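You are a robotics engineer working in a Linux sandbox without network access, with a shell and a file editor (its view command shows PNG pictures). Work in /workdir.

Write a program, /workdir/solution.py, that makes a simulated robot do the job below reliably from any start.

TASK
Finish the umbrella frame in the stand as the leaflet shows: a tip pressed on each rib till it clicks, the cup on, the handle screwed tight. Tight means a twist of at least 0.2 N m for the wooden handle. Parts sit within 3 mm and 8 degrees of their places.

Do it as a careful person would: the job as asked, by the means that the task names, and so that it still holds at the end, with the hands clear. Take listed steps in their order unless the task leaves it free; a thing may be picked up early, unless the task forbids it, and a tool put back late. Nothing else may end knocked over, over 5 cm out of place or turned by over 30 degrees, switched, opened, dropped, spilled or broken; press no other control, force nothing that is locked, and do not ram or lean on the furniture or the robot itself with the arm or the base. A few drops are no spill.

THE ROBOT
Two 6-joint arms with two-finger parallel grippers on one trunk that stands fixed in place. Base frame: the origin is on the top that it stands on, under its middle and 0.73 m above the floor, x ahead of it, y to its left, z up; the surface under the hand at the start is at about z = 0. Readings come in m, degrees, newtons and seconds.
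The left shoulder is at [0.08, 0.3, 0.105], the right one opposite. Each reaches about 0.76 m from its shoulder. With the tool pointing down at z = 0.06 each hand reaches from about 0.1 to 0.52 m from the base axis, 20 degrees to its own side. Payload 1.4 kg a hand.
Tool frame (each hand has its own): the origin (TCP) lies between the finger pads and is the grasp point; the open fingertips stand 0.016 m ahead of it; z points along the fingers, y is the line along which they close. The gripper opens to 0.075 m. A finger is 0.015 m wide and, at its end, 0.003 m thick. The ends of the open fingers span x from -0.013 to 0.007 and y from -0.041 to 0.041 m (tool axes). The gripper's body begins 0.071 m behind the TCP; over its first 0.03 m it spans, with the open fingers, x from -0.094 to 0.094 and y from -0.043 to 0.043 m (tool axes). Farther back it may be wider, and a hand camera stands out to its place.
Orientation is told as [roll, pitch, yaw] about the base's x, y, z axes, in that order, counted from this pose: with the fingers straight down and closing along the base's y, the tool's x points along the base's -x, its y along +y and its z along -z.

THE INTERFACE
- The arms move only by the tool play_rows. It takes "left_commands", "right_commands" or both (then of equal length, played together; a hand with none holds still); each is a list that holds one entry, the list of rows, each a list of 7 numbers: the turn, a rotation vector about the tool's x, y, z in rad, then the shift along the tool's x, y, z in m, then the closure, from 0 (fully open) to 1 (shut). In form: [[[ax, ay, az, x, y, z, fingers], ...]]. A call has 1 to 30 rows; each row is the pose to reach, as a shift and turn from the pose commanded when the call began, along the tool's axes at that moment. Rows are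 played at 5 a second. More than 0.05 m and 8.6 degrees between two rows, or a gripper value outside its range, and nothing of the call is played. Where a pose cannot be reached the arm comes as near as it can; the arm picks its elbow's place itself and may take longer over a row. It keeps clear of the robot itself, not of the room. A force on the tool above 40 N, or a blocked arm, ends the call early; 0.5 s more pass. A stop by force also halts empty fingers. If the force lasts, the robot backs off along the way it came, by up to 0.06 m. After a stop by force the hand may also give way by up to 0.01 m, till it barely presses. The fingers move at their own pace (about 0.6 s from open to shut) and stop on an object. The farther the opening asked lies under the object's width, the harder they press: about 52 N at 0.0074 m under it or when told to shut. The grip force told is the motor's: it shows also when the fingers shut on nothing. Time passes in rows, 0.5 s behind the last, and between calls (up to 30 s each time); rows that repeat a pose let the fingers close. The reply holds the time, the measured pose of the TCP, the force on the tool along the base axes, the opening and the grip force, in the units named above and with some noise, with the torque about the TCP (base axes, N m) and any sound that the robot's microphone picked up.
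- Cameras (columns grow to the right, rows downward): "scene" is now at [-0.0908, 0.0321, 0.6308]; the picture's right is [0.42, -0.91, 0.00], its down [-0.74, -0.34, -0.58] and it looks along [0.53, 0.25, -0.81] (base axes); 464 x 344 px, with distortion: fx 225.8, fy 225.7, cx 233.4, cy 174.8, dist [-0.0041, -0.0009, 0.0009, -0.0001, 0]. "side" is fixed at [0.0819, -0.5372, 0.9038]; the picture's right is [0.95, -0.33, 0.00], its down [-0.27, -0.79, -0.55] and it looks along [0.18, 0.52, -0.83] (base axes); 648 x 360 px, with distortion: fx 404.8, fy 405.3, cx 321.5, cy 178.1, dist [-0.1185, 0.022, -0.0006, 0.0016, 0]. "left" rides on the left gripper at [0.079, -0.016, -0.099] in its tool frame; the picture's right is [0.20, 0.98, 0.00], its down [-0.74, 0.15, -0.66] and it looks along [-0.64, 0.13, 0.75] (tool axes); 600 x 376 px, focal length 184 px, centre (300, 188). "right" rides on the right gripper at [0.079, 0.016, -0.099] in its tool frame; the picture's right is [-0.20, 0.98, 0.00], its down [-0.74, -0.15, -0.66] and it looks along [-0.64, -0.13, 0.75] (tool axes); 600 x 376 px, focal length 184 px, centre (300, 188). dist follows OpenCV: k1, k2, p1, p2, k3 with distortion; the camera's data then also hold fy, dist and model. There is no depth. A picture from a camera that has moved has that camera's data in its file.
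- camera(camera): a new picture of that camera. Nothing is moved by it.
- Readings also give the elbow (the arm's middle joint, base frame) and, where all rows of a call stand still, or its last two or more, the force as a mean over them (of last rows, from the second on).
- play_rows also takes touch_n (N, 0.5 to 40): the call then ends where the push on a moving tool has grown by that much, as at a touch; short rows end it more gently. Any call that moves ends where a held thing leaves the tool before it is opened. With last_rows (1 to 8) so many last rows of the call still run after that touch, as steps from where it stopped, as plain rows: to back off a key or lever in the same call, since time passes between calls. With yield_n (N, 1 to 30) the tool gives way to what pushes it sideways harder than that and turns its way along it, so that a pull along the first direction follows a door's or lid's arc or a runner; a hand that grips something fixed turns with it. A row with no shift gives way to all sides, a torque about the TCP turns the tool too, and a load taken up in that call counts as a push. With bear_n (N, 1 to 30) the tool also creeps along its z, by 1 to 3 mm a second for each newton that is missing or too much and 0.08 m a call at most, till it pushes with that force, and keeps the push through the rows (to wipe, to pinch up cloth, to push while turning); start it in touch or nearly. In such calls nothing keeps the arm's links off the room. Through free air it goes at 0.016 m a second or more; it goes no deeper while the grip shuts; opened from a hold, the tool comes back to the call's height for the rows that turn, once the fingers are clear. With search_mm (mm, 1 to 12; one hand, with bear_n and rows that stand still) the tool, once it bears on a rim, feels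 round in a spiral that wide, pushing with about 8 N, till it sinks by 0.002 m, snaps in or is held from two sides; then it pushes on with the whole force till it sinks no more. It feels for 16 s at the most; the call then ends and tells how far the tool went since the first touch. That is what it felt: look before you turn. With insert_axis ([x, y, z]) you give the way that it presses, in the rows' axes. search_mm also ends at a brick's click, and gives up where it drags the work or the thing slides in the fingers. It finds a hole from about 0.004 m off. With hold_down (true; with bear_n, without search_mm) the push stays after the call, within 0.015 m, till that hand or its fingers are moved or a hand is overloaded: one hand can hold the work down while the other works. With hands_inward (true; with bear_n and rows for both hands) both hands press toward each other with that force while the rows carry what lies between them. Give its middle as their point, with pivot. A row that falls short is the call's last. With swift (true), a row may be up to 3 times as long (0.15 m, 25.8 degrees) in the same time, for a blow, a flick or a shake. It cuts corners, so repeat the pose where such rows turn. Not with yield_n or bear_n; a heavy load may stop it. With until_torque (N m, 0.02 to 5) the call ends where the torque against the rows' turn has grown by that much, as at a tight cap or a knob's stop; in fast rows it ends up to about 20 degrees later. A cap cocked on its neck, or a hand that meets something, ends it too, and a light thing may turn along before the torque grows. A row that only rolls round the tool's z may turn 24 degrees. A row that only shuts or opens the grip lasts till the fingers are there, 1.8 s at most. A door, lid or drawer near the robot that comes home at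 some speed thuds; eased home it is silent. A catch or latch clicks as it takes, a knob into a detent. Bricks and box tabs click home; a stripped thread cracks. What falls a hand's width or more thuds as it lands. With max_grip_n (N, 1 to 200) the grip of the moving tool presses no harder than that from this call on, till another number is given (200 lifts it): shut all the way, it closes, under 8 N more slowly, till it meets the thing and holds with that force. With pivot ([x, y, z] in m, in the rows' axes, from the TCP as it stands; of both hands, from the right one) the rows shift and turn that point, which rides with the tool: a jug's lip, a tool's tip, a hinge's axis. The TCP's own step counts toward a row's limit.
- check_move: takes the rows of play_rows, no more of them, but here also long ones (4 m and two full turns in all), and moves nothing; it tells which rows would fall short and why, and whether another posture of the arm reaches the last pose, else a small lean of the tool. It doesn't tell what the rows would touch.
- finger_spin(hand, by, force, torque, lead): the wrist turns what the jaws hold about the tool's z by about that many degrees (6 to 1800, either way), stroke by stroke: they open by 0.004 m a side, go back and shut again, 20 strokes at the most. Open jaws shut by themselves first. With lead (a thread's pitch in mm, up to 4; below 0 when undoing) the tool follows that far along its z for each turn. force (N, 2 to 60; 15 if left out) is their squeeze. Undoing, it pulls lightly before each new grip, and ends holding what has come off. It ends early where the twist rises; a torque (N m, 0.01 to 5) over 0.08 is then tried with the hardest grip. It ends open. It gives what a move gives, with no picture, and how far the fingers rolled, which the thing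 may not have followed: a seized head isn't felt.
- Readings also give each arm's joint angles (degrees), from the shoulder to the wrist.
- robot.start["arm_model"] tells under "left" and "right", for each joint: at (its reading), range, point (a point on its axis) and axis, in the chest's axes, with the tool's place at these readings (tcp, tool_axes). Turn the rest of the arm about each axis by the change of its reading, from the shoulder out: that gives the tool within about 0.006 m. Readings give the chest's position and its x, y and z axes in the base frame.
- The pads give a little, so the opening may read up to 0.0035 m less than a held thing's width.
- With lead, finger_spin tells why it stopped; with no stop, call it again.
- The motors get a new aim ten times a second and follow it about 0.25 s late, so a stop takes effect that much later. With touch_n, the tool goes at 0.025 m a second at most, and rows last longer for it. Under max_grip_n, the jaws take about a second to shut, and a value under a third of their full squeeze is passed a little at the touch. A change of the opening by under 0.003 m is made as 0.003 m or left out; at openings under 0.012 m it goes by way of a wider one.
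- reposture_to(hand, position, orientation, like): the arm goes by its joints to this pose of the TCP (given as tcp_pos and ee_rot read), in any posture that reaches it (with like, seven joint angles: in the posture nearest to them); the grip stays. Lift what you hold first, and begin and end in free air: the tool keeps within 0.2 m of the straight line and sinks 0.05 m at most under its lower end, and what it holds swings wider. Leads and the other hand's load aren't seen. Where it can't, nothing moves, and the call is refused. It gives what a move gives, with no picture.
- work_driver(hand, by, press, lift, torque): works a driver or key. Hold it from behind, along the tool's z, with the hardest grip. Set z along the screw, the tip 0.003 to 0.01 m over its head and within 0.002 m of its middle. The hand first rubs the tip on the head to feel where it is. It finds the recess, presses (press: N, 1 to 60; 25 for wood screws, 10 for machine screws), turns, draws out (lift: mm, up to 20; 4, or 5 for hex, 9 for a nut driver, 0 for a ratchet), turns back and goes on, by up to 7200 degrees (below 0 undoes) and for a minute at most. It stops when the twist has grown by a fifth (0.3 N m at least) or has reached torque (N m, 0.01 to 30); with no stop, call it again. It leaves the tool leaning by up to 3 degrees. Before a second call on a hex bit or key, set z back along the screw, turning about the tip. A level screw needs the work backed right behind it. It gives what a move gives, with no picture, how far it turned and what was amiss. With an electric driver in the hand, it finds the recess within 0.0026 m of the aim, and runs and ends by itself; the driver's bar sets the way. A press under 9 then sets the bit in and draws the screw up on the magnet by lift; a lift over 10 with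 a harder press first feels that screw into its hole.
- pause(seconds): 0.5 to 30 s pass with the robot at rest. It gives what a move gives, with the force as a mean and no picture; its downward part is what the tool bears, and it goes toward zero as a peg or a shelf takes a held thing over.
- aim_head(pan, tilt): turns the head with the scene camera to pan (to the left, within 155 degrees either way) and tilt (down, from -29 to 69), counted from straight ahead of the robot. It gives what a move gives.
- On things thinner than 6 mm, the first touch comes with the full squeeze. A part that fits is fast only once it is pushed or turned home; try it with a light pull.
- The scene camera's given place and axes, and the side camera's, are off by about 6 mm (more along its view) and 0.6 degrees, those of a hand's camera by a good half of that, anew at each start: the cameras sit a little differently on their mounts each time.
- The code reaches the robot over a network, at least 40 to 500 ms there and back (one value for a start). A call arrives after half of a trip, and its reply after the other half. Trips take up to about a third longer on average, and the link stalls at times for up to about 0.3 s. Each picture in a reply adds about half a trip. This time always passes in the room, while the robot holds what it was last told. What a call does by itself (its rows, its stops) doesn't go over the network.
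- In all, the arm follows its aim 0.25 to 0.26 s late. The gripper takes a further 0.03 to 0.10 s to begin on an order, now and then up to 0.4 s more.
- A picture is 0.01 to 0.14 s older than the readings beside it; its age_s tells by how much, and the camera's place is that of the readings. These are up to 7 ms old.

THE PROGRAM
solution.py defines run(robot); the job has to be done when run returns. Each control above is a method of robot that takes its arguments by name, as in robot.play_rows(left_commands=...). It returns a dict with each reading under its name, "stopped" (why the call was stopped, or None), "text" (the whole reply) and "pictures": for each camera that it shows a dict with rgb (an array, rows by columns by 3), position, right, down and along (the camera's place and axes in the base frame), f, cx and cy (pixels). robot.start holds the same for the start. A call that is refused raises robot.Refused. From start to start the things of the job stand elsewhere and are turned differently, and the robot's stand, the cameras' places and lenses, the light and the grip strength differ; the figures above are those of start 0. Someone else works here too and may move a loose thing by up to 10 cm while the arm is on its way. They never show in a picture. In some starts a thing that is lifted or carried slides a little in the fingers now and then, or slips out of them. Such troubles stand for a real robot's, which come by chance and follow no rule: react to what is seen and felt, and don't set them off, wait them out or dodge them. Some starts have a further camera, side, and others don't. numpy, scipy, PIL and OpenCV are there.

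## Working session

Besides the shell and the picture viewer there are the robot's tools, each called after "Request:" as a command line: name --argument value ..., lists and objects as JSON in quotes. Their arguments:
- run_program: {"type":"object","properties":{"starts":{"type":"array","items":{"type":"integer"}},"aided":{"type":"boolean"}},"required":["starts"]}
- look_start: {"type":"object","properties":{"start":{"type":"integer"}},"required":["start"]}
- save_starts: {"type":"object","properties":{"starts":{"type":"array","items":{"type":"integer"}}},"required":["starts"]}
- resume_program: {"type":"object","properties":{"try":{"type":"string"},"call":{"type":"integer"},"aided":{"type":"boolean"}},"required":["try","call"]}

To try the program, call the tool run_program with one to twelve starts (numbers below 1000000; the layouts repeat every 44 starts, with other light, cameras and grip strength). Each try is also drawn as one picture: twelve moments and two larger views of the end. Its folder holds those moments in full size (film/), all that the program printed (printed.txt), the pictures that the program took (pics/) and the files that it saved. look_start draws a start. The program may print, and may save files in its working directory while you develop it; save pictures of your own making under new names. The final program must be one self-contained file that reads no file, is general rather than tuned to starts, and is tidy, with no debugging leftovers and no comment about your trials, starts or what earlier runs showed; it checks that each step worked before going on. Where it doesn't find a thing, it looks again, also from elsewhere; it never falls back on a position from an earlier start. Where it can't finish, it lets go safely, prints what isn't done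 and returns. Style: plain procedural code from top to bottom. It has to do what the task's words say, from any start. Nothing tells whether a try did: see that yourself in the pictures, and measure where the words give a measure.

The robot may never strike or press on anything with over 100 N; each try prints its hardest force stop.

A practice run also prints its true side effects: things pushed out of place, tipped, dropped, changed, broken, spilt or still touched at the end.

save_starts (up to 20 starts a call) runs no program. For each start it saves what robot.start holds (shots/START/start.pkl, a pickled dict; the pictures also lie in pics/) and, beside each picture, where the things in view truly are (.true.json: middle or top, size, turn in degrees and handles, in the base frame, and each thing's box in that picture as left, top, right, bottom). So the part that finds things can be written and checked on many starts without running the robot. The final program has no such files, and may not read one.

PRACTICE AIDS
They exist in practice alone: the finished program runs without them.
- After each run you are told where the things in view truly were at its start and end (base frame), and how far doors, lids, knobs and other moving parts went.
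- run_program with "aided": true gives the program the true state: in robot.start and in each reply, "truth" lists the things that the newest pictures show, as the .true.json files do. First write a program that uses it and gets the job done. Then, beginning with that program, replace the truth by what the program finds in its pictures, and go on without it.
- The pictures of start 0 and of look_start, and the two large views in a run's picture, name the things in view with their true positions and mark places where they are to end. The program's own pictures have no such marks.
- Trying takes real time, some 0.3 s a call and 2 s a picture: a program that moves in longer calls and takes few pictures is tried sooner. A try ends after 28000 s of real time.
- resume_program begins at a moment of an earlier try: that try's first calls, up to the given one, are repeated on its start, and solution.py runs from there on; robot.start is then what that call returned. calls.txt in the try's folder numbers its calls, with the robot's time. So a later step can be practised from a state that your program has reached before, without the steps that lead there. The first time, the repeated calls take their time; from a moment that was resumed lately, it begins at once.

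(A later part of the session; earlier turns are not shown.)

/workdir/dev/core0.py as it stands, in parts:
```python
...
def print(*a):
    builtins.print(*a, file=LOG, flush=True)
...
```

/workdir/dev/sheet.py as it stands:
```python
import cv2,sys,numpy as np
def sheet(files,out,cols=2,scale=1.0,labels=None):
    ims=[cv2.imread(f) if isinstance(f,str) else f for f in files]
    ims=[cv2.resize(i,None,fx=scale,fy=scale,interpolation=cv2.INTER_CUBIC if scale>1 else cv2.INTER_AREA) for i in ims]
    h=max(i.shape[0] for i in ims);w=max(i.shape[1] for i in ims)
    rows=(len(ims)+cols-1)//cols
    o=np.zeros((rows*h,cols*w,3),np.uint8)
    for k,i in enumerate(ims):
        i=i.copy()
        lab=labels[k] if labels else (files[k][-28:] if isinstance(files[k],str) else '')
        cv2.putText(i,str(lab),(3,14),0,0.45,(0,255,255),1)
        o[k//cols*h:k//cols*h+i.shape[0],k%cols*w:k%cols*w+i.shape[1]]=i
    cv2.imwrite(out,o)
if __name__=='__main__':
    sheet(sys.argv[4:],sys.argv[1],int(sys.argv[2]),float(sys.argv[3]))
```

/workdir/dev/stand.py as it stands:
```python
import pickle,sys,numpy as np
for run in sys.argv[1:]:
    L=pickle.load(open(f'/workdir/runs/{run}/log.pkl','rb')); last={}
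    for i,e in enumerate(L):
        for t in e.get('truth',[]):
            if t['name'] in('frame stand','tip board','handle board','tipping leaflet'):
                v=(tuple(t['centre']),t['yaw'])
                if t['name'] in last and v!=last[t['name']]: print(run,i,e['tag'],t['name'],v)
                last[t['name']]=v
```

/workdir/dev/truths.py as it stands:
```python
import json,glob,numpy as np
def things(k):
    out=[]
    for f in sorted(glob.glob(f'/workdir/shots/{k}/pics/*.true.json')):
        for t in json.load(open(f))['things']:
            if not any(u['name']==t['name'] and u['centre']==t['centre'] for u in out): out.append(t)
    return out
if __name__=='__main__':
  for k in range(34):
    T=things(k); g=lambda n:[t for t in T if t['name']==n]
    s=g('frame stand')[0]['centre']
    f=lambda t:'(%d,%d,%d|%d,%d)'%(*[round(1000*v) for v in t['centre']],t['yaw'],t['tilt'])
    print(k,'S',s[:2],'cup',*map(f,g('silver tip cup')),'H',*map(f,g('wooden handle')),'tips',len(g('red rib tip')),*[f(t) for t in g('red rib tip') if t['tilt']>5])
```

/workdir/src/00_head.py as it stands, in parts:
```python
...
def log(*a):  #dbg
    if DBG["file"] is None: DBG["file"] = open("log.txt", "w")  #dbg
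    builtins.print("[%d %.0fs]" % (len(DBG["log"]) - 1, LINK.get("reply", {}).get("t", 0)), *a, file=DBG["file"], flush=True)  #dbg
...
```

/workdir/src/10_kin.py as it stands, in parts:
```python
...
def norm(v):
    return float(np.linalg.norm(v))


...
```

```bash
cd /workdir && P="." W=230 dev/sm 037 9 470 520 | grep -v "settle" | head -50
```

```text
[470 915s] hover right 6 0.8 yaw 48 lean 82 [ 26. -35. 139. -3. 69. -6.]
[473 924s] watch left [0.87, 0.83, 0.83] 52
[477 934s] locate right 0.27 [ 3.9 2.1 -1.4] [-0.3 0.3 0.6]
[478 934s] locate left 0.34 [ 3.3 3.4 -0. ] [-0. -0.3 0.6]
[478 934s] held [ 3.6 2.9 16.9] [0.0351 0.0106 0.9993] [0.19 0.41] in tool [-0.9 -1.5 13.9] 84 | true [0.1 1. 1.4] 1
[484 950s] locate right 0.22 [ 2.7 1.9 -0.7] [-0.1 0.2 0.5]
[485 950s] locate left 0.35 [ 3.6 2.5 -0.6] [ 0.1 -0.1 0.2]
[485 950s] held [-0. -0.1 3.2] [-0.0185 -0.03 0.9994] [0.25 0.64] in tool [-0.8 -1.1 13. ] 82 | true [-0.3 -0.5 0.6] 3
[489 959s] bear 4 0.0 [ 0.7 1.1 171.7] [0.15, 0.84, 3.06] 0.0096 | true [0.6 0.9 0.2] 3
[490 961s] bear 8 0.0 [ 0.6 1.1 168. ] [2.22, 3.04, 6.06] 0.0096 | true [ 0.6 1. -3.5] 3
[491 961s] locate right 0.26 [0.7 0.5 3.2] [ 0.6 -0.5 0.1]
[492 961s] locate left 0.36 [ 3.7 2.9 -0.7] [-0.1 -0.2 0.3]
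[492 961s] held [ 0.3 0.8 -12.2] [-0.0471 -0.015 0.9988] [0.32 0.62] in tool [-5.4 -0.4 11.8] 81 | true [-0.3 0.6 1.2] 3
[494 966s] STOP stopped in row 7 (right hand): the arm was blocked (hand on something outside); the commanded pose is now the measured one []
[494 966s] bear 18 0 [ -1.2 -1.1 171.7] [2.9, 3.04, 14.69] 0.0096 | true [ 0.2 -1.3 3.2] 7
[496 968s] locate right 0.27 [0.5 1.6 0.3] [0.1 0.1 0.4]
[497 968s] locate left 0.36 [ 3.5 4.2 -0.1] [-0.3 -0.3 0.8]
[497 968s] held [ 0.8 2.6 -15.6] [-0.0543 -0.0264 0.9982] [0.41 0.53] in tool [-3.4 0.7 13.9] 80 | true [1. 0.2 1.9] 7
[499 976s] STOP stopped in row 26 (right hand): the arm was blocked (hand on something outside); the commanded pose is now the measured one []
[499 976s] bear 20 4 [ -1.1 -3.6 155.3] [5.35, 4.17, 17.01] 0.0099 | true [ 6.6 -4.3 -1.2] 3
[501 978s] locate right 0.27 [-5. 6.9 -0.2] [ 0.2 -0.1 -0.1]
[502 978s] locate left 0.31 [-0.4 9.5 -0.3] [0. 0.1 1.8]
[502 978s] held [ -4.5 5.7 -26.7] [0.0602 0.0283 0.9978] [0.37 0.46] in tool [-5.6 7.8 15.4] 85 | true [1.3 1.1 1.8] 3
[503 978s] CHECK 22 right hand row 9, 10, 11, 12, 13, 14 (row 9: the arm would meet the robot's body; short by 0.007 m and 2.0 degrees; no clear posture reaches the last pose from here
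[508 993s] STOP stopped in row 15 (right hand): the arm was blocked; the commanded pose is now the measured one ["right hand out of reach, approached as far as the arm can: row 14 (row 14: the arm would meet the robot's body; shor
[508 993s] bear 24 5 [ -1.6 -4.7 153. ] None 0.0099 | true [ 2.2 -2.9 -3.5] 0
[510 995s] locate right 0.19 [-7.4 4.8 -1.5] [ 0.2 -0.7 0.9]
[511 995s] locate left 0.0 [-0. 0. 0.] [ 0. 0. -0.]
[512 1000s] STOP stopped in row 14 (right hand): the arm was blocked; the commanded pose is now the measured one ["right hand out of reach, approached as far as the arm can: row 13 (row 13: the arm would meet the robot's body; sho
[512 1000s] bear 29 6 [ -1.9 -6.5 151.9] None 0.0099 | true [ 2.8 -4.5 -4.6] 15
[514 1002s] locate right 0.21 [-6.9 5. -1.9] [ 0.2 -0.6 1.7]
[515 1002s] locate left 0.0 [-0. 0. 0.] [0. 0. 0.]
[517 1005s] locate right 0.18 [-7.7 5.5 -1.9] [ 0.1 -0.3 1.1]
[518 1005s] locate left 0.0 [-0. 0. 0.] [0. 0. 0.]
[518 1005s] watch left [0.78, 0.71, 0.64] 29
```

```bash
cd /workdir && for r in 9 11 12 13 0 14 25 1; do echo "== $r"; python3 dev/stand.py 037_start$r | grep "frame stand" | awk '{printf "%s:%s%s%s ", $2,$(NF-3),$(NF-2),$NF}' | cut -c1-600; echo; done; grep -h "bear 2[49]" runs/037_start*/log.txt | wc -l; grep -h "bear 20" runs/037_start*/log.txt | wc -l;  grep -h "bear 18" runs/037_start*/log.txt | wc -l
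```

```text
== 9
282:((0.336,-0.031,-91.0) 284:((0.336,-0.031,-92.0) 285:((0.335,-0.031,-92.0) 399:((0.334,-0.032,-94.0) 404:((0.332,-0.033,-96.0) 493:((0.332,-0.034,-96.0) 494:((0.333,-0.034,-96.0) 499:((0.337,-0.039,-103.0) 508:((0.339,-0.043,-106.0) 512:((0.34,-0.043,-107.0) 839:((0.34,-0.044,-107.0) 843:((0.34,-0.044,-108.0) 

== 11
277:((0.388,-0.029,-88.0) 

== 12
676:((0.337,0.02,-91.0) 

== 13

== 0
726:((0.286,0.021,-91.0) 

== 14
373:((0.387,-0.03,-91.0) 422:((0.386,-0.03,-91.0) 423:((0.387,-0.03,-91.0) 

== 25
515:((0.237,0.021,-90.0) 516:((0.237,0.02,-90.0) 

== 1

9
9
66
```

```bash
cd /workdir && P="bear|held|hover|locate|STOP|HEARD|sits" W=190 dev/sm 037 9 240 308 | head -44;  P="bear|held|hover|locate|STOP|HEARD|sits" W=190 dev/sm 037 9 385 410 | head -30
```

```text
[240 463s] locate left 0.37 [ 3.2 -1.4 -2.2] [ 0.6 0.8 -0.4]
[241 463s] locate right 0.4 [ 0.5 -1.2 -0.1] [-0.2 0.1 -0.2]
[241 463s] held [ 1.3 -0.7 14.1] [0.0682 0.0901 0.9936] [0.63 0.27] in tool [ 0.6 1.2 11. ] 83 | true [ 1.8 -0.9 1.5] 11
[248 483s] locate left 0.37 [-0.1 0.7 -1.3] [ 0.4 -0.5 -0.6]
[249 483s] locate right 0.41 [ 0.4 -0.7 0. ] [-0.1 0.1 -0.2]
[249 483s] held [-1. 0.5 5.4] [-0.0329 -0.0064 0.9994] [0.61 0.29] in tool [0.5 1. 9.2] 82 | true [ 0.2 -0. 1.9] 11
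[251 488s] locate left 0.33 [ 0. 0.4 -1.3] [ 0.4 -0.4 -0.5]
[252 488s] locate right 0.39 [ 0.5 -0.8 0. ] [-0.1 0.1 -0.2]
[252 488s] held [ 0.6 -0.8 3.7] [-0.041 0.0014 0.9992] [0.61 0.31] in tool [0.4 0.8 9.4] 81 | true [ 0.6 -0.2 2.2] 11
[254 493s] locate left 0.36 [ 0. 0.7 -1.2] [ 0.4 -0.4 -0.6]
[255 493s] locate right 0.4 [ 0.5 -0.7 0.1] [-0.1 0. -0.1]
[255 493s] held [0.5 0. 4.9] [-0.0467 0.0034 0.9989] [0.6 0.28] in tool [0.3 1. 9.4] 81 | true [ 1.5 -0.3 1.4] 11
[258 500s] bear 4 0.0 [ -2.4 -0.6 183.3] [0.78, -0.43, 2.35] 0.0096 | true [ 0.5 -1.8 0.8] 10
[259 502s] bear 8 0.0 [ -2.3 -0.6 181.3] [0.83, -0.62, 6.02] 0.0096 | true [ 0.7 -2. -0.2] 11
[260 502s] locate left 0.37 [0.6 2. 0.3] [ 0.1 -0.6 -0.2]
[261 502s] locate right 0.38 [ 0.5 -0.7 0.1] [-0.1 0.1 -0.2]
[261 502s] held [-1. 0.5 -2.1] [-0.0511 0.0158 0.9986] [0.61 0.21] in tool [-1.2 2.7 9.3] 80 | true [ 0.9 -0.7 1.4] 11
[263 506s] bear 18 0 [ -3.5 -0.5 174.6] [0.25, -0.21, 16.92] 0.0096 | true [-1.9 -1.7 -4.9] 13
[265 508s] locate left 0.37 [-0.5 1.1 -1.5] [ 0.5 -0.4 -0.6]
[266 508s] locate right 0.38 [ 0.5 -0.6 0.1] [-0.1 0.1 -0.1]
[266 508s] held [-0.9 0.4 -4.1] [-0.0486 0.0257 0.9985] [0.6 0.19] in tool [0.3 1.2 9.1] 80 | true [ 1. -0.6 1.4] 13
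[268 516s] bear 20 4 [ -3.8 -0.6 170.1] [1.06, -1.67, 17.39] 0.0096 | true [-3.1 -3. -9.4] 13
[270 518s] locate left 0.36 [-0.1 1.2 -1.8] [ 0.5 -0.5 -0.5]
[271 518s] locate right 0.39 [ 0.5 -0.7 0.1] [-0.1 0.1 -0.1]
[271 518s] held [-0.9 0.4 -4.1] [-0.0441 0.0287 0.9986] [0.57 0.2 ] in tool [0.6 1.5 9.6] 80 | true [ 1.1 -0.6 1.4] 13
[273 527s] STOP stopped in row 25 (left hand): the arm was blocked; the commanded pose is now the measured one []
[273 527s] bear 24 5 [ -0.4 0.5 178.5] [1.14, -1.5, 20.68] 0.0096 | true [ 0.6 -1.5 -1. ] 13
[275 528s] locate left 0.37 [ 0.7 2.2 -0.5] [ 0.3 -0.5 -0.4]
[276 528s] locate right 0.39 [-0. -0.6 -0.1] [-0.1 0.1 -0.1]
[276 528s] held [-0.9 0.4 -4.1] [-0.0492 0.0351 0.9982] [0.57 0.21] in tool [-0.7 2.9 9.7] 80 | true [ 1.1 -0.5 1.4] 13
[278 535s] STOP stopped in row 17 (left hand): the arm was blocked; the commanded pose is now the measured one []
[278 535s] bear 29 6 [ -0.8 0.6 179.7] None 0.0096 | true [ 1. -0.4 0.2] 13
[280 536s] locate left 0.37 [ 0.7 1.9 -0.4] [ 0.3 -0.5 -0.3]
[281 536s] locate right 0.38 [ 0.1 -0.2 -0.1] [-0.1 0.1 0. ]
[281 536s] held [-0.7 0.4 -4. ] [-0.0514 0.0377 0.998 ] [0.52 0.22] in tool [-1. 2.3 9.7] 80 | true [ 0.2 -0.5 1.5] 12
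[283 540s] locate left 0.35 [ 2.6 0.7 -1.2] [ 0.3 -0.4 0.9]
[284 540s] locate right 0.38 [ 3.2 1. -0.2] [-0.1 0.1 1.2]
[284 540s] held [-0.2 0.4 -4.1] [-0.1156 -0.0023 0.9933] [0.56 0.4 ] in tool [-0.1 1.5 9.7] 74 | true [ 0.8 -1.1 1.3] 9
[288 548s] locate left 0.37 [ 2.1 -0.3 -1.6] [ 0.1 -0.2 1.5]
[289 548s] locate right 0.36 [ 4.2 1.5 -0.1] [-0.2 0.1 1.7]
[289 548s] held [ 0.3 -1.2 4.3] [ 0.0129 -0.0039 0.9999] [0.56 0.5 ] in tool [ 0.2 0.8 10.6] 75 | true [ 1.1 -1.7 1.8] 3
[293 560s] locate left 0.4 [ 2. -0.5 -1.4] [ 0.2 -0.1 1.5]
[294 560s] locate right 0.37 [4.2 1.5 0. ] [-0.2 0.1 1.7]
[294 560s] held [-0.2 -0.2 4.9] [ 0.0068 -0.0055 1. ] [0.58 0.46] in tool [ 0. 0.6 10.5] 74 | true [ 1.5 -1.7 1.4] 3
[385 745s] locate left 0.42 [ 0. -0. -0.4] [ 0.2 -0. 1.2]
[386 745s] locate right 0.38 [ 4.2 0. -0.4] [-0. -0.1 1.6]
[386 745s] held [-3.3 -0.6 13.1] [0.0778 0.0743 0.9942] [0.31 0.51] in tool [-0.1 0.9 10. ] 92 | true [-0.2 -2.6 1.5] 5
[390 755s] locate left 0.42 [-0. 0.1 -0.6] [ 0.2 -0. 1.1]
[391 755s] locate right 0.39 [ 3.6 -0.7 -1. ] [-0.1 0.1 1.4]
[391 755s] held [-0. 0.4 5.1] [-0.0033 -0.0119 0.9999] [0.28 0.51] in tool [0.2 0.9 9.7] 93 | true [-0.1 -1.7 1.6] 1
[394 762s] bear 4 0.0 [ -2.2 -0.5 181.9] [1.49, -2.45, 2.26] 0.0096 | true [-2.3 -2. -0.6] 3
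[395 764s] bear 8 0.0 [ -2.7 0.4 176.2] [0.6, -1.52, 5.78] 0.0096 | true [-2.6 -2.3 -2.3] 5
[396 764s] locate left 0.43 [1.1 0.8 2.5] [-0.1 -0.5 1.5]
[397 764s] locate right 0.37 [ 3.5 -0.5 -0.6] [-0.1 0. 1.5]
[397 764s] held [-0.1 0.8 -5.4] [-0.0487 -0.0098 0.9988] [0.3 0.5] in tool [-3.3 2. 10.6] 90 | true [-0.8 -2.3 1.1] 5
[399 769s] STOP stopped in row 8 (left hand): the arm was blocked; the commanded pose is now the measured one []
[399 769s] bear 18 0 [ -1. 0.7 178.9] [1.14, -1.38, 14.53] 0.0096 | true [-0.2 -2.8 2.4] 5
[401 771s] locate left 0.44 [ 1.8 -0.1 0.7] [ 0.2 -0.2 3. ]
[402 771s] locate right 0.36 [ 6.1 1.4 -0.5] [-0.1 0.1 3.2]
[402 771s] held [-0.1 1.2 -6.9] [-0.0314 -0.0259 0.9992] [0.3 0.51] in tool [-1.3 2.5 11.5] 91 | true [-0.5 -3.2 1.5] 3
[404 780s] HEARD snap
[404 780s] STOP stopped in row 27 (left hand): the arm was blocked; the commanded pose is now the measured one []
[404 780s] bear 20 4 [ -3.2 2.4 170.2] [0.56, -0.38, 18.59] 0.0096 | true [-2.5 -3.5 -2.3] 5
[409 787s] locate right 0.27 [ 3.6 2.4 -0.5] [-0.1 0. -0.3]
[409 787s] sits right tip 4 [-0.7 0.5 1.2] [0.46] | true [-1.6 -4.6 1.7] 1
```

```bash
cd /workdir && cat dev/stand.py; du -sh runs; ls runs | wc -l; df -h /workdir | tail -1; cat > dev/someone.py <<'EOF'
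import sys, pickle, glob, numpy as np
for run in sys.argv[1:]:
    try: L = pickle.load(open(run + "/log.pkl", "rb"))
    except Exception as e: continue
    known = []  # name, centre, idx
    tcp = None
    trail = []
    for i, e in enumerate(L):
        if "left_tcp_pos" in e: trail.append((i, np.array(e["left_tcp_pos"]), np.array(e["right_tcp_pos"])))
        for t in e.get("truth", []):
            c = np.array(t["centre"])
            same = [k for k in known if k[0] == t["name"] and np.linalg.norm(k[1] - c) < 0.012]
            if same:
                same[0][1] = c; same[0][2] = i
            else:
                near = min([min(np.linalg.norm(a - c), np.linalg.norm(b - c)) for j, a, b in trail[-3:]] or [9])
                n = sum(k[0] == t["name"] for k in known)
                if i > 3 and near > 0.06 and c[2] < 0.15 and (t["name"] != "red rib tip" or i > 50):
                    print(run, i, t["name"], c, "hand", round(near, 2), [(k[1].tolist(), k[2]) for k in known if k[0] == t["name"] and np.linalg.norm(k[1] - c) < 0.11][:2])
                known.append([t["name"], c, i])
    del L
EOF
python3 dev/someone.py runs/037_* runs/035_* 2>&1 | cut -c1-200 | head -40
```

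```text
import pickle,sys,numpy as np
for run in sys.argv[1:]:
    L=pickle.load(open(f'/workdir/runs/{run}/log.pkl','rb')); last={}
    for i,e in enumerate(L):
        for t in e.get('truth',[]):
            if t['name'] in('frame stand','tip board','handle board','tipping leaflet'):
                v=(tuple(t['centre']),t['yaw'])
                if t['name'] in last and v!=last[t['name']]: print(run,i,e['tag'],t['name'],v)
                last[t['name']]=v
6.2G	runs
81
/dev/vda        252G  8.6G   73G  11% /
runs/037_start0 265 red rib tip [0.465 0.028 0.005] hand 0.08 [([0.538, 0.03, 0.005], 265), ([0.443, 0.071, 0.005], 264)]
runs/037_start12 290 red rib tip [ 0.367 -0.08   0.005] hand 0.07 [([0.326, -0.069, 0.005], 289)]
runs/037_start12 291 red rib tip [ 0.377 -0.091  0.005] hand 0.08 [([0.326, -0.069, 0.005], 289), ([0.367, -0.08, 0.005], 290)]
runs/037_start12 292 red rib tip [ 0.395 -0.102  0.005] hand 0.1 [([0.326, -0.069, 0.005], 289), ([0.367, -0.08, 0.005], 290)]
runs/037_start25 446 red rib tip [0.307 0.349 0.005] hand 0.08 [([0.353, 0.353, 0.008], 344), ([0.262, 0.251, 0.026], 62)]
runs/037_start9 926 red rib tip [ 0.335 -0.052  0.052] hand 0.14 [([0.238, -0.079, 0.05], 723)]
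runs/035_start14 427 red rib tip [ 0.392 -0.017  0.041] hand 0.2 []
runs/035_start15 313 red rib tip [ 0.466 -0.206  0.021] hand 0.2 []
runs/035_start15 314 red rib tip [ 0.423 -0.181  0.005] hand 0.18 [([0.466, -0.206, 0.021], 313)]
runs/035_start3 334 red rib tip [0.596 0.089 0.005] hand 0.33 []
runs/035_start8 388 red rib tip [0.458 0.049 0.005] hand 0.12 []
runs/035_start8 458 red rib tip [ 0.509 -0.089  0.005] hand 0.25 []
```

```bash
cd /workdir && (python3 dev/someone.py $(ls -d runs/0[0-3][0-9]_* | grep -v "03[57]_") > /tmp/someone.txt 2>&1 &) ; P="PICK|NUDGE|CHECK|NO WAY|STOP|PLAN" W=330 dev/sm 037 1 436 556 | sed -e 's/tip \[.*\] 85//' -e 's/no clear posture reaches the last pose from here/NCP/' -e 's/hand row [0-9, ]*//' | cut -c1-175 | head -64
```

```text
[440 870s] CHECK 16 right (row 15: the arm would meet the other arm; short by 0.016 m and 4.0 degrees; NCP
[444 875s] CHECK 9 right (row 8: the arm would meet the robot's body; short by 0.019 m and 1.0 degrees; NCP
[447 879s] PLAN  right value 0.01
[447 879s] NO WAY right [83.6128 38.8738 66.0976 49.8759 90.2776 -7.4248]
[447 879s] NO WAY right [83.6128 38.8738 66.0976 49.8759 90.2776 -7.4248]
[447 879s] NO WAY right [83.6128 38.8738 66.0976 49.8759 90.2776 -7.4248]
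[448 879s] CHECK 10 right (row 9: the arm would meet the robot's body; short by 0.029 m and 3.0 degrees; NCP
[452 888s] CHECK 21 right (row 20: the arm would meet the other arm; short by 0.024 m and 3.0 degrees; NCP
[452 888s] NO WAY left [-55. -38. 85. 60. 90. 0.]
[452 888s] NO WAY left [-55. -38. 85. 60. 90. 0.]
[452 888s] NO WAY left [-55. -38. 85. 60. 90. 0.]
[452 888s] NO WAY left [-55. -38. 85. 60. 90. 0.]
[455 893s] PICK  left m0.05 d0.04 skew 13 lean 67 open 18.3 back False
[458 903s] CHECK 29 left (row 27: the arm would meet the robot's body; short by 0.013 m and 4.0 degrees; NCP)
[458 903s] PICK  right m0.09 d0.00 skew 0 lean -42 open 16.1 back True
[459 903s] CHECK 23 right (row 21: the arm would meet the robot's body; short by 0.027 m and 3.0 degrees; NCP)
[459 903s] PICK  right m0.05 d0.00 skew 0 lean -52 open 19.6 back True
[460 903s] CHECK 22 right (row 20: the arm would meet the robot's body; short by 0.029 m and 3.0 degrees; NCP)
[460 903s] PICK  right m0.04 d0.00 skew 13 lean -54 open 22.6 back False
[461 903s] CHECK 21 right (row 19: the arm would meet the robot's body; short by 0.019 m and 3.0 degrees; NCP)
[461 903s] PLAN  left value 0.01
[466 916s] CHECK 9 right (row 9: the arm would meet the robot's body; short by 0.011 m and 2.0 degrees; NCP
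[467 916s] CHECK 9 right (row 8: the arm would meet the other arm; short by 0.013 m and 1.0 degrees; NCP
[470 920s] NUDGE  right -0.24 [ -0. -50. 0.]
[471 920s] CHECK 20 right (row 16: the arm would meet the other arm; short by 0.01 m and 4.0 degrees; another posture of the arm reaches the last pose)
[472 920s] CHECK 19 right (row 15: the arm would meet the other arm; short by 0.012 m and 6.0 degrees; another posture of the arm reaches the last pose)
[473 920s] CHECK 20 right (row 17: the arm would meet the other arm; short by 0.017 m and 6.0 degrees; another posture of the arm reaches the last pose)
[474 920s] CHECK 20 right (row 17: the arm would meet the other arm; short by 0.017 m and 4.0 degrees; another posture of the arm reaches the last pose)
[474 920s] NUDGE  right -0.33 [ -0. -50. 0.]
[475 920s] CHECK 22 right (row 16: the arm would meet the other arm; short by 0.003 m and 2.0 degrees; another posture of the arm reaches the last pose)
[476 920s] CHECK 23 right (row 17: the arm would meet the other arm; short by 0.004 m and 2.0 degrees; another posture of the arm reaches the last pose)
[477 920s] CHECK 23 right (row 18: the arm would meet the other arm; short by 0.012 m and 8.0 degrees; another posture of the arm reaches the last pose)
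[478 920s] CHECK 22 right (row 17: the arm would meet the other arm; short by 0.014 m and 8.0 degrees; another posture of the arm reaches the last pose)
[478 920s] NUDGE  left -0.4 [ -0. -50. 0.]
[482 939s] CHECK 18 left (row 15: the arm would meet the robot's body; short by 0.019 m and 5.0 degrees; another posture of the arm reaches the last pose)
[483 939s] CHECK 18 left (row 15: the arm would meet the robot's body; short by 0.019 m and 5.0 degrees; another posture of the arm reaches the last pose)
[484 939s] CHECK 21 left (row 17: the arm would meet the robot's body; short by 0.012 m and 4.0 degrees; another posture of the arm reaches the last pose)
[485 939s] CHECK 19 left (row 16: the arm would meet the robot's body; short by 0.03 m and 8.0 degrees; another posture of the arm reaches the last pose)
[485 939s] NUDGE  left -0.41 [ -0. -50. 0.]
[486 939s] CHECK 19 left (row 16: the arm would meet the robot's body; short by 0.023 m and 7.0 degrees; another posture of the arm reaches the last pose)
[487 939s] CHECK 19 left (row 16: the arm would meet the robot's body; short by 0.023 m and 7.0 degrees; another posture of the arm reaches the last pose)
[488 939s] CHECK 21 left (row 17: the arm would meet the robot's body; short by 0.005 m and 1.0 degrees; another posture of the arm reaches the last pose)
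[489 939s] CHECK 20 left (row 16: the arm would meet the robot's body; short by 0.008 m and 2.0 degrees; another posture of the arm reaches the last pose)
[489 939s] NUDGE  left -0.42 [ -0. -50. 0.]
[490 939s] CHECK 17 left (row 14: the arm would meet the robot's body; short by 0.015 m and 4.0 degrees; another posture of the arm reaches the last pose)
[491 939s] CHECK 17 left (row 14: the arm would meet the robot's body; short by 0.015 m and 4.0 degrees; another posture of the arm reaches the last pose)
[492 939s] CHECK 18 left (row 15: the arm would meet the robot's body; short by 0.026 m and 6.0 degrees; another posture of the arm reaches the last pose)
[493 939s] CHECK 19 left (row 16: the arm would meet the robot's body; short by 0.025 m and 6.0 degrees; another posture of the arm reaches the last pose)
[493 939s] NUDGE  left -0.48 [ -0. -50. 0.]
[494 939s] CHECK 26 left (row 23: the arm would meet the robot's body; short by 0.019 m and 7.0 degrees; NCP
[494 939s] NUDGE  left -0.78 [ 0. 50. 0.]
[495 939s] CHECK 28 left (row 25: the arm would meet the robot's body; short by 0.01 m and 4.0 degrees; NCP)
[495 939s] NUDGE  left -0.8 [ 0. 50. 0.]
[496 939s] CHECK 30 left (row 27: the arm would meet the robot's body; short by 0.018 m and 7.0 degrees; NCP)
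[496 939s] NUDGE  right -0.86 [ 0. 50. 0.]
[497 939s] CHECK 22 right (row 22: the arm would meet the other arm; short by 0.011 m and 0.0 degrees; NCP
[497 939s] NUDGE  left -0.99 [ 0. 50. 0.]
[498 939s] CHECK 26 left (row 22: the arm would meet the robot's body; short by 0.01 m and 3.0 degrees; another posture of the arm reaches the last pose)
[499 939s] CHECK 28 left (row 25: the arm would meet the robot's body; short by 0.021 m and 5.0 degrees; another posture of the arm reaches the last pose)
[500 939s] CHECK 27 left (row 24: the arm would meet the robot's body; short by 0.022 m and 5.0 degrees; another posture of the arm reaches the last pose)
[501 939s] CHECK 26 left (row 23: the arm would meet the robot's body; short by 0.018 m and 4.0 degrees; another posture of the arm reaches the last pose)
[501 939s] PICK  right m0.01 d0.00 skew 0 lean -42 open 16.1 back True
[502 939s] CHECK 23 right (row 21: the arm would meet the robot's body; short by 0.033 m and 3.0 degrees; NCP)
[502 939s] PLAN  right value 0.00
```

```bash
cd /workdir && cat dev/lib.py | head -70; cat /tmp/someone.txt | cut -c1-170 | grep -v "red rib tip" | head
```

```text
import sys,os,glob,json
sys.path.insert(0,'/workdir/dev')
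from sheet import sheet
from truths import things
for _f in sorted(glob.glob('/workdir/src/*.py')): exec(compile(open(_f).read(),_f,'exec'))
def log(*a): print(*a)
WORLD.update({"tipped":set(),"on stud":[],"parts":[],"boards":[]})
def runlog(run):
    return pickle.load(open(glob.glob(f'/workdir/runs/{run}*')[0]+'/log.pkl' if '_' not in run else f'/workdir/runs/{run}/log.pkl','rb'))
def restore(e):
    a,w=pickle.loads(e['state']); ARM.clear(); ARM.update(a); WORLD.clear(); WORLD.update(w)
def logview(L,i):
    e=L[i]; c=list(e['pictures'])[0]; v=make_view(e['pictures'][c]); v['raw']=np.asarray(e['pictures'][c]['rgb']); v['cam']=v['camera']=c; v['n']=i; v['arms']=e.get('arms'); v['hands']=e.get('hands',{}); v['truth']=e.get('truth')
    if 'view' in e: v['p'],v['R']=e['view']; v['tool']=e['tool']; v['q']=e.get('q'); v['side']=c
    return v
def logviews(L): return {i:logview(L,i) for i,e in enumerate(L) if e['tag'].startswith('picture')}
def crop(v,c,half,k,pts=(),gamma=1.0,img=None,col=(0,255,255)):
    u=project(v,np.array(c)) if len(c)==3 else np.array(c,float)
    M=np.array([[k,0,-k*(u[0]-half)],[0,k,-k*(u[1]-half)]],float)
    img=v.get('raw',v['rgb']) if img is None else img
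    im=cv2.warpAffine((255*np.clip(img[...,::-1]/255,0,1)**gamma).astype(np.uint8),M,(int(2*half*k),)*2,flags=cv2.INTER_CUBIC)
    if len(pts):
        for q in project(v,np.array(pts)[:,:3]): cv2.circle(im,tuple(((q-u+half)*k).round().astype(int)),1,col,-1)
    return cv2.rotate(im,cv2.ROTATE_180) if v.get('cam') in SIGN else im
def whole(v,k=1,pts=(),img=None):
    img=v.get('raw',v['rgb']) if img is None else img
    im=cv2.resize(np.clip(img[...,::-1],0,255).astype(np.uint8),None,fx=k,fy=k,interpolation=cv2.INTER_CUBIC)
    if len(pts):
        for u in project(v,np.array(pts)[:,:3]): cv2.circle(im,tuple(np.clip((u+0.5)*k-0.5,-1e4,1e4).round().astype(int)),1,(0,255,255),-1)
    return cv2.rotate(im,cv2.ROTATE_180) if v.get('cam') in SIGN else im
def data(run):
    D=pickle.load(open(f'/workdir/dev/data/{run}.pkl','rb')); ARM.clear(); ARM.update(D['ARM']); WORLD.clear(); WORLD.update(D['WORLD'])
    for v in D['cal']+D['close']+[D['scene']]: v.update(rgb=cv2.GaussianBlur(v['raw'].astype(np.float32),(0,0),0.6),size=v['raw'].shape[:2],hands={},camera=v['cam'])
    WORLD['table']={}
    D['off']=WORLD['stand']-D['st']
    return D
RUNS=sorted((os.path.basename(f)[:-4] for f in glob.glob('/workdir/dev/data/*.pkl')),key=lambda r:int(r.split('start')[1]))
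NAMES={'tip':'red rib tip','cup':'silver tip cup','handle':'wooden handle'}
runs/014_start0 7 handle board [ 0.279 -0.165  0.012] hand 0.1 [([0.279, -0.149, 0.012], 6)]
runs/034_start3 310 frame stand [ 0.453 -0.11   0.105] hand 0.06 [([0.387, -0.13, 0.105], 309)]
```

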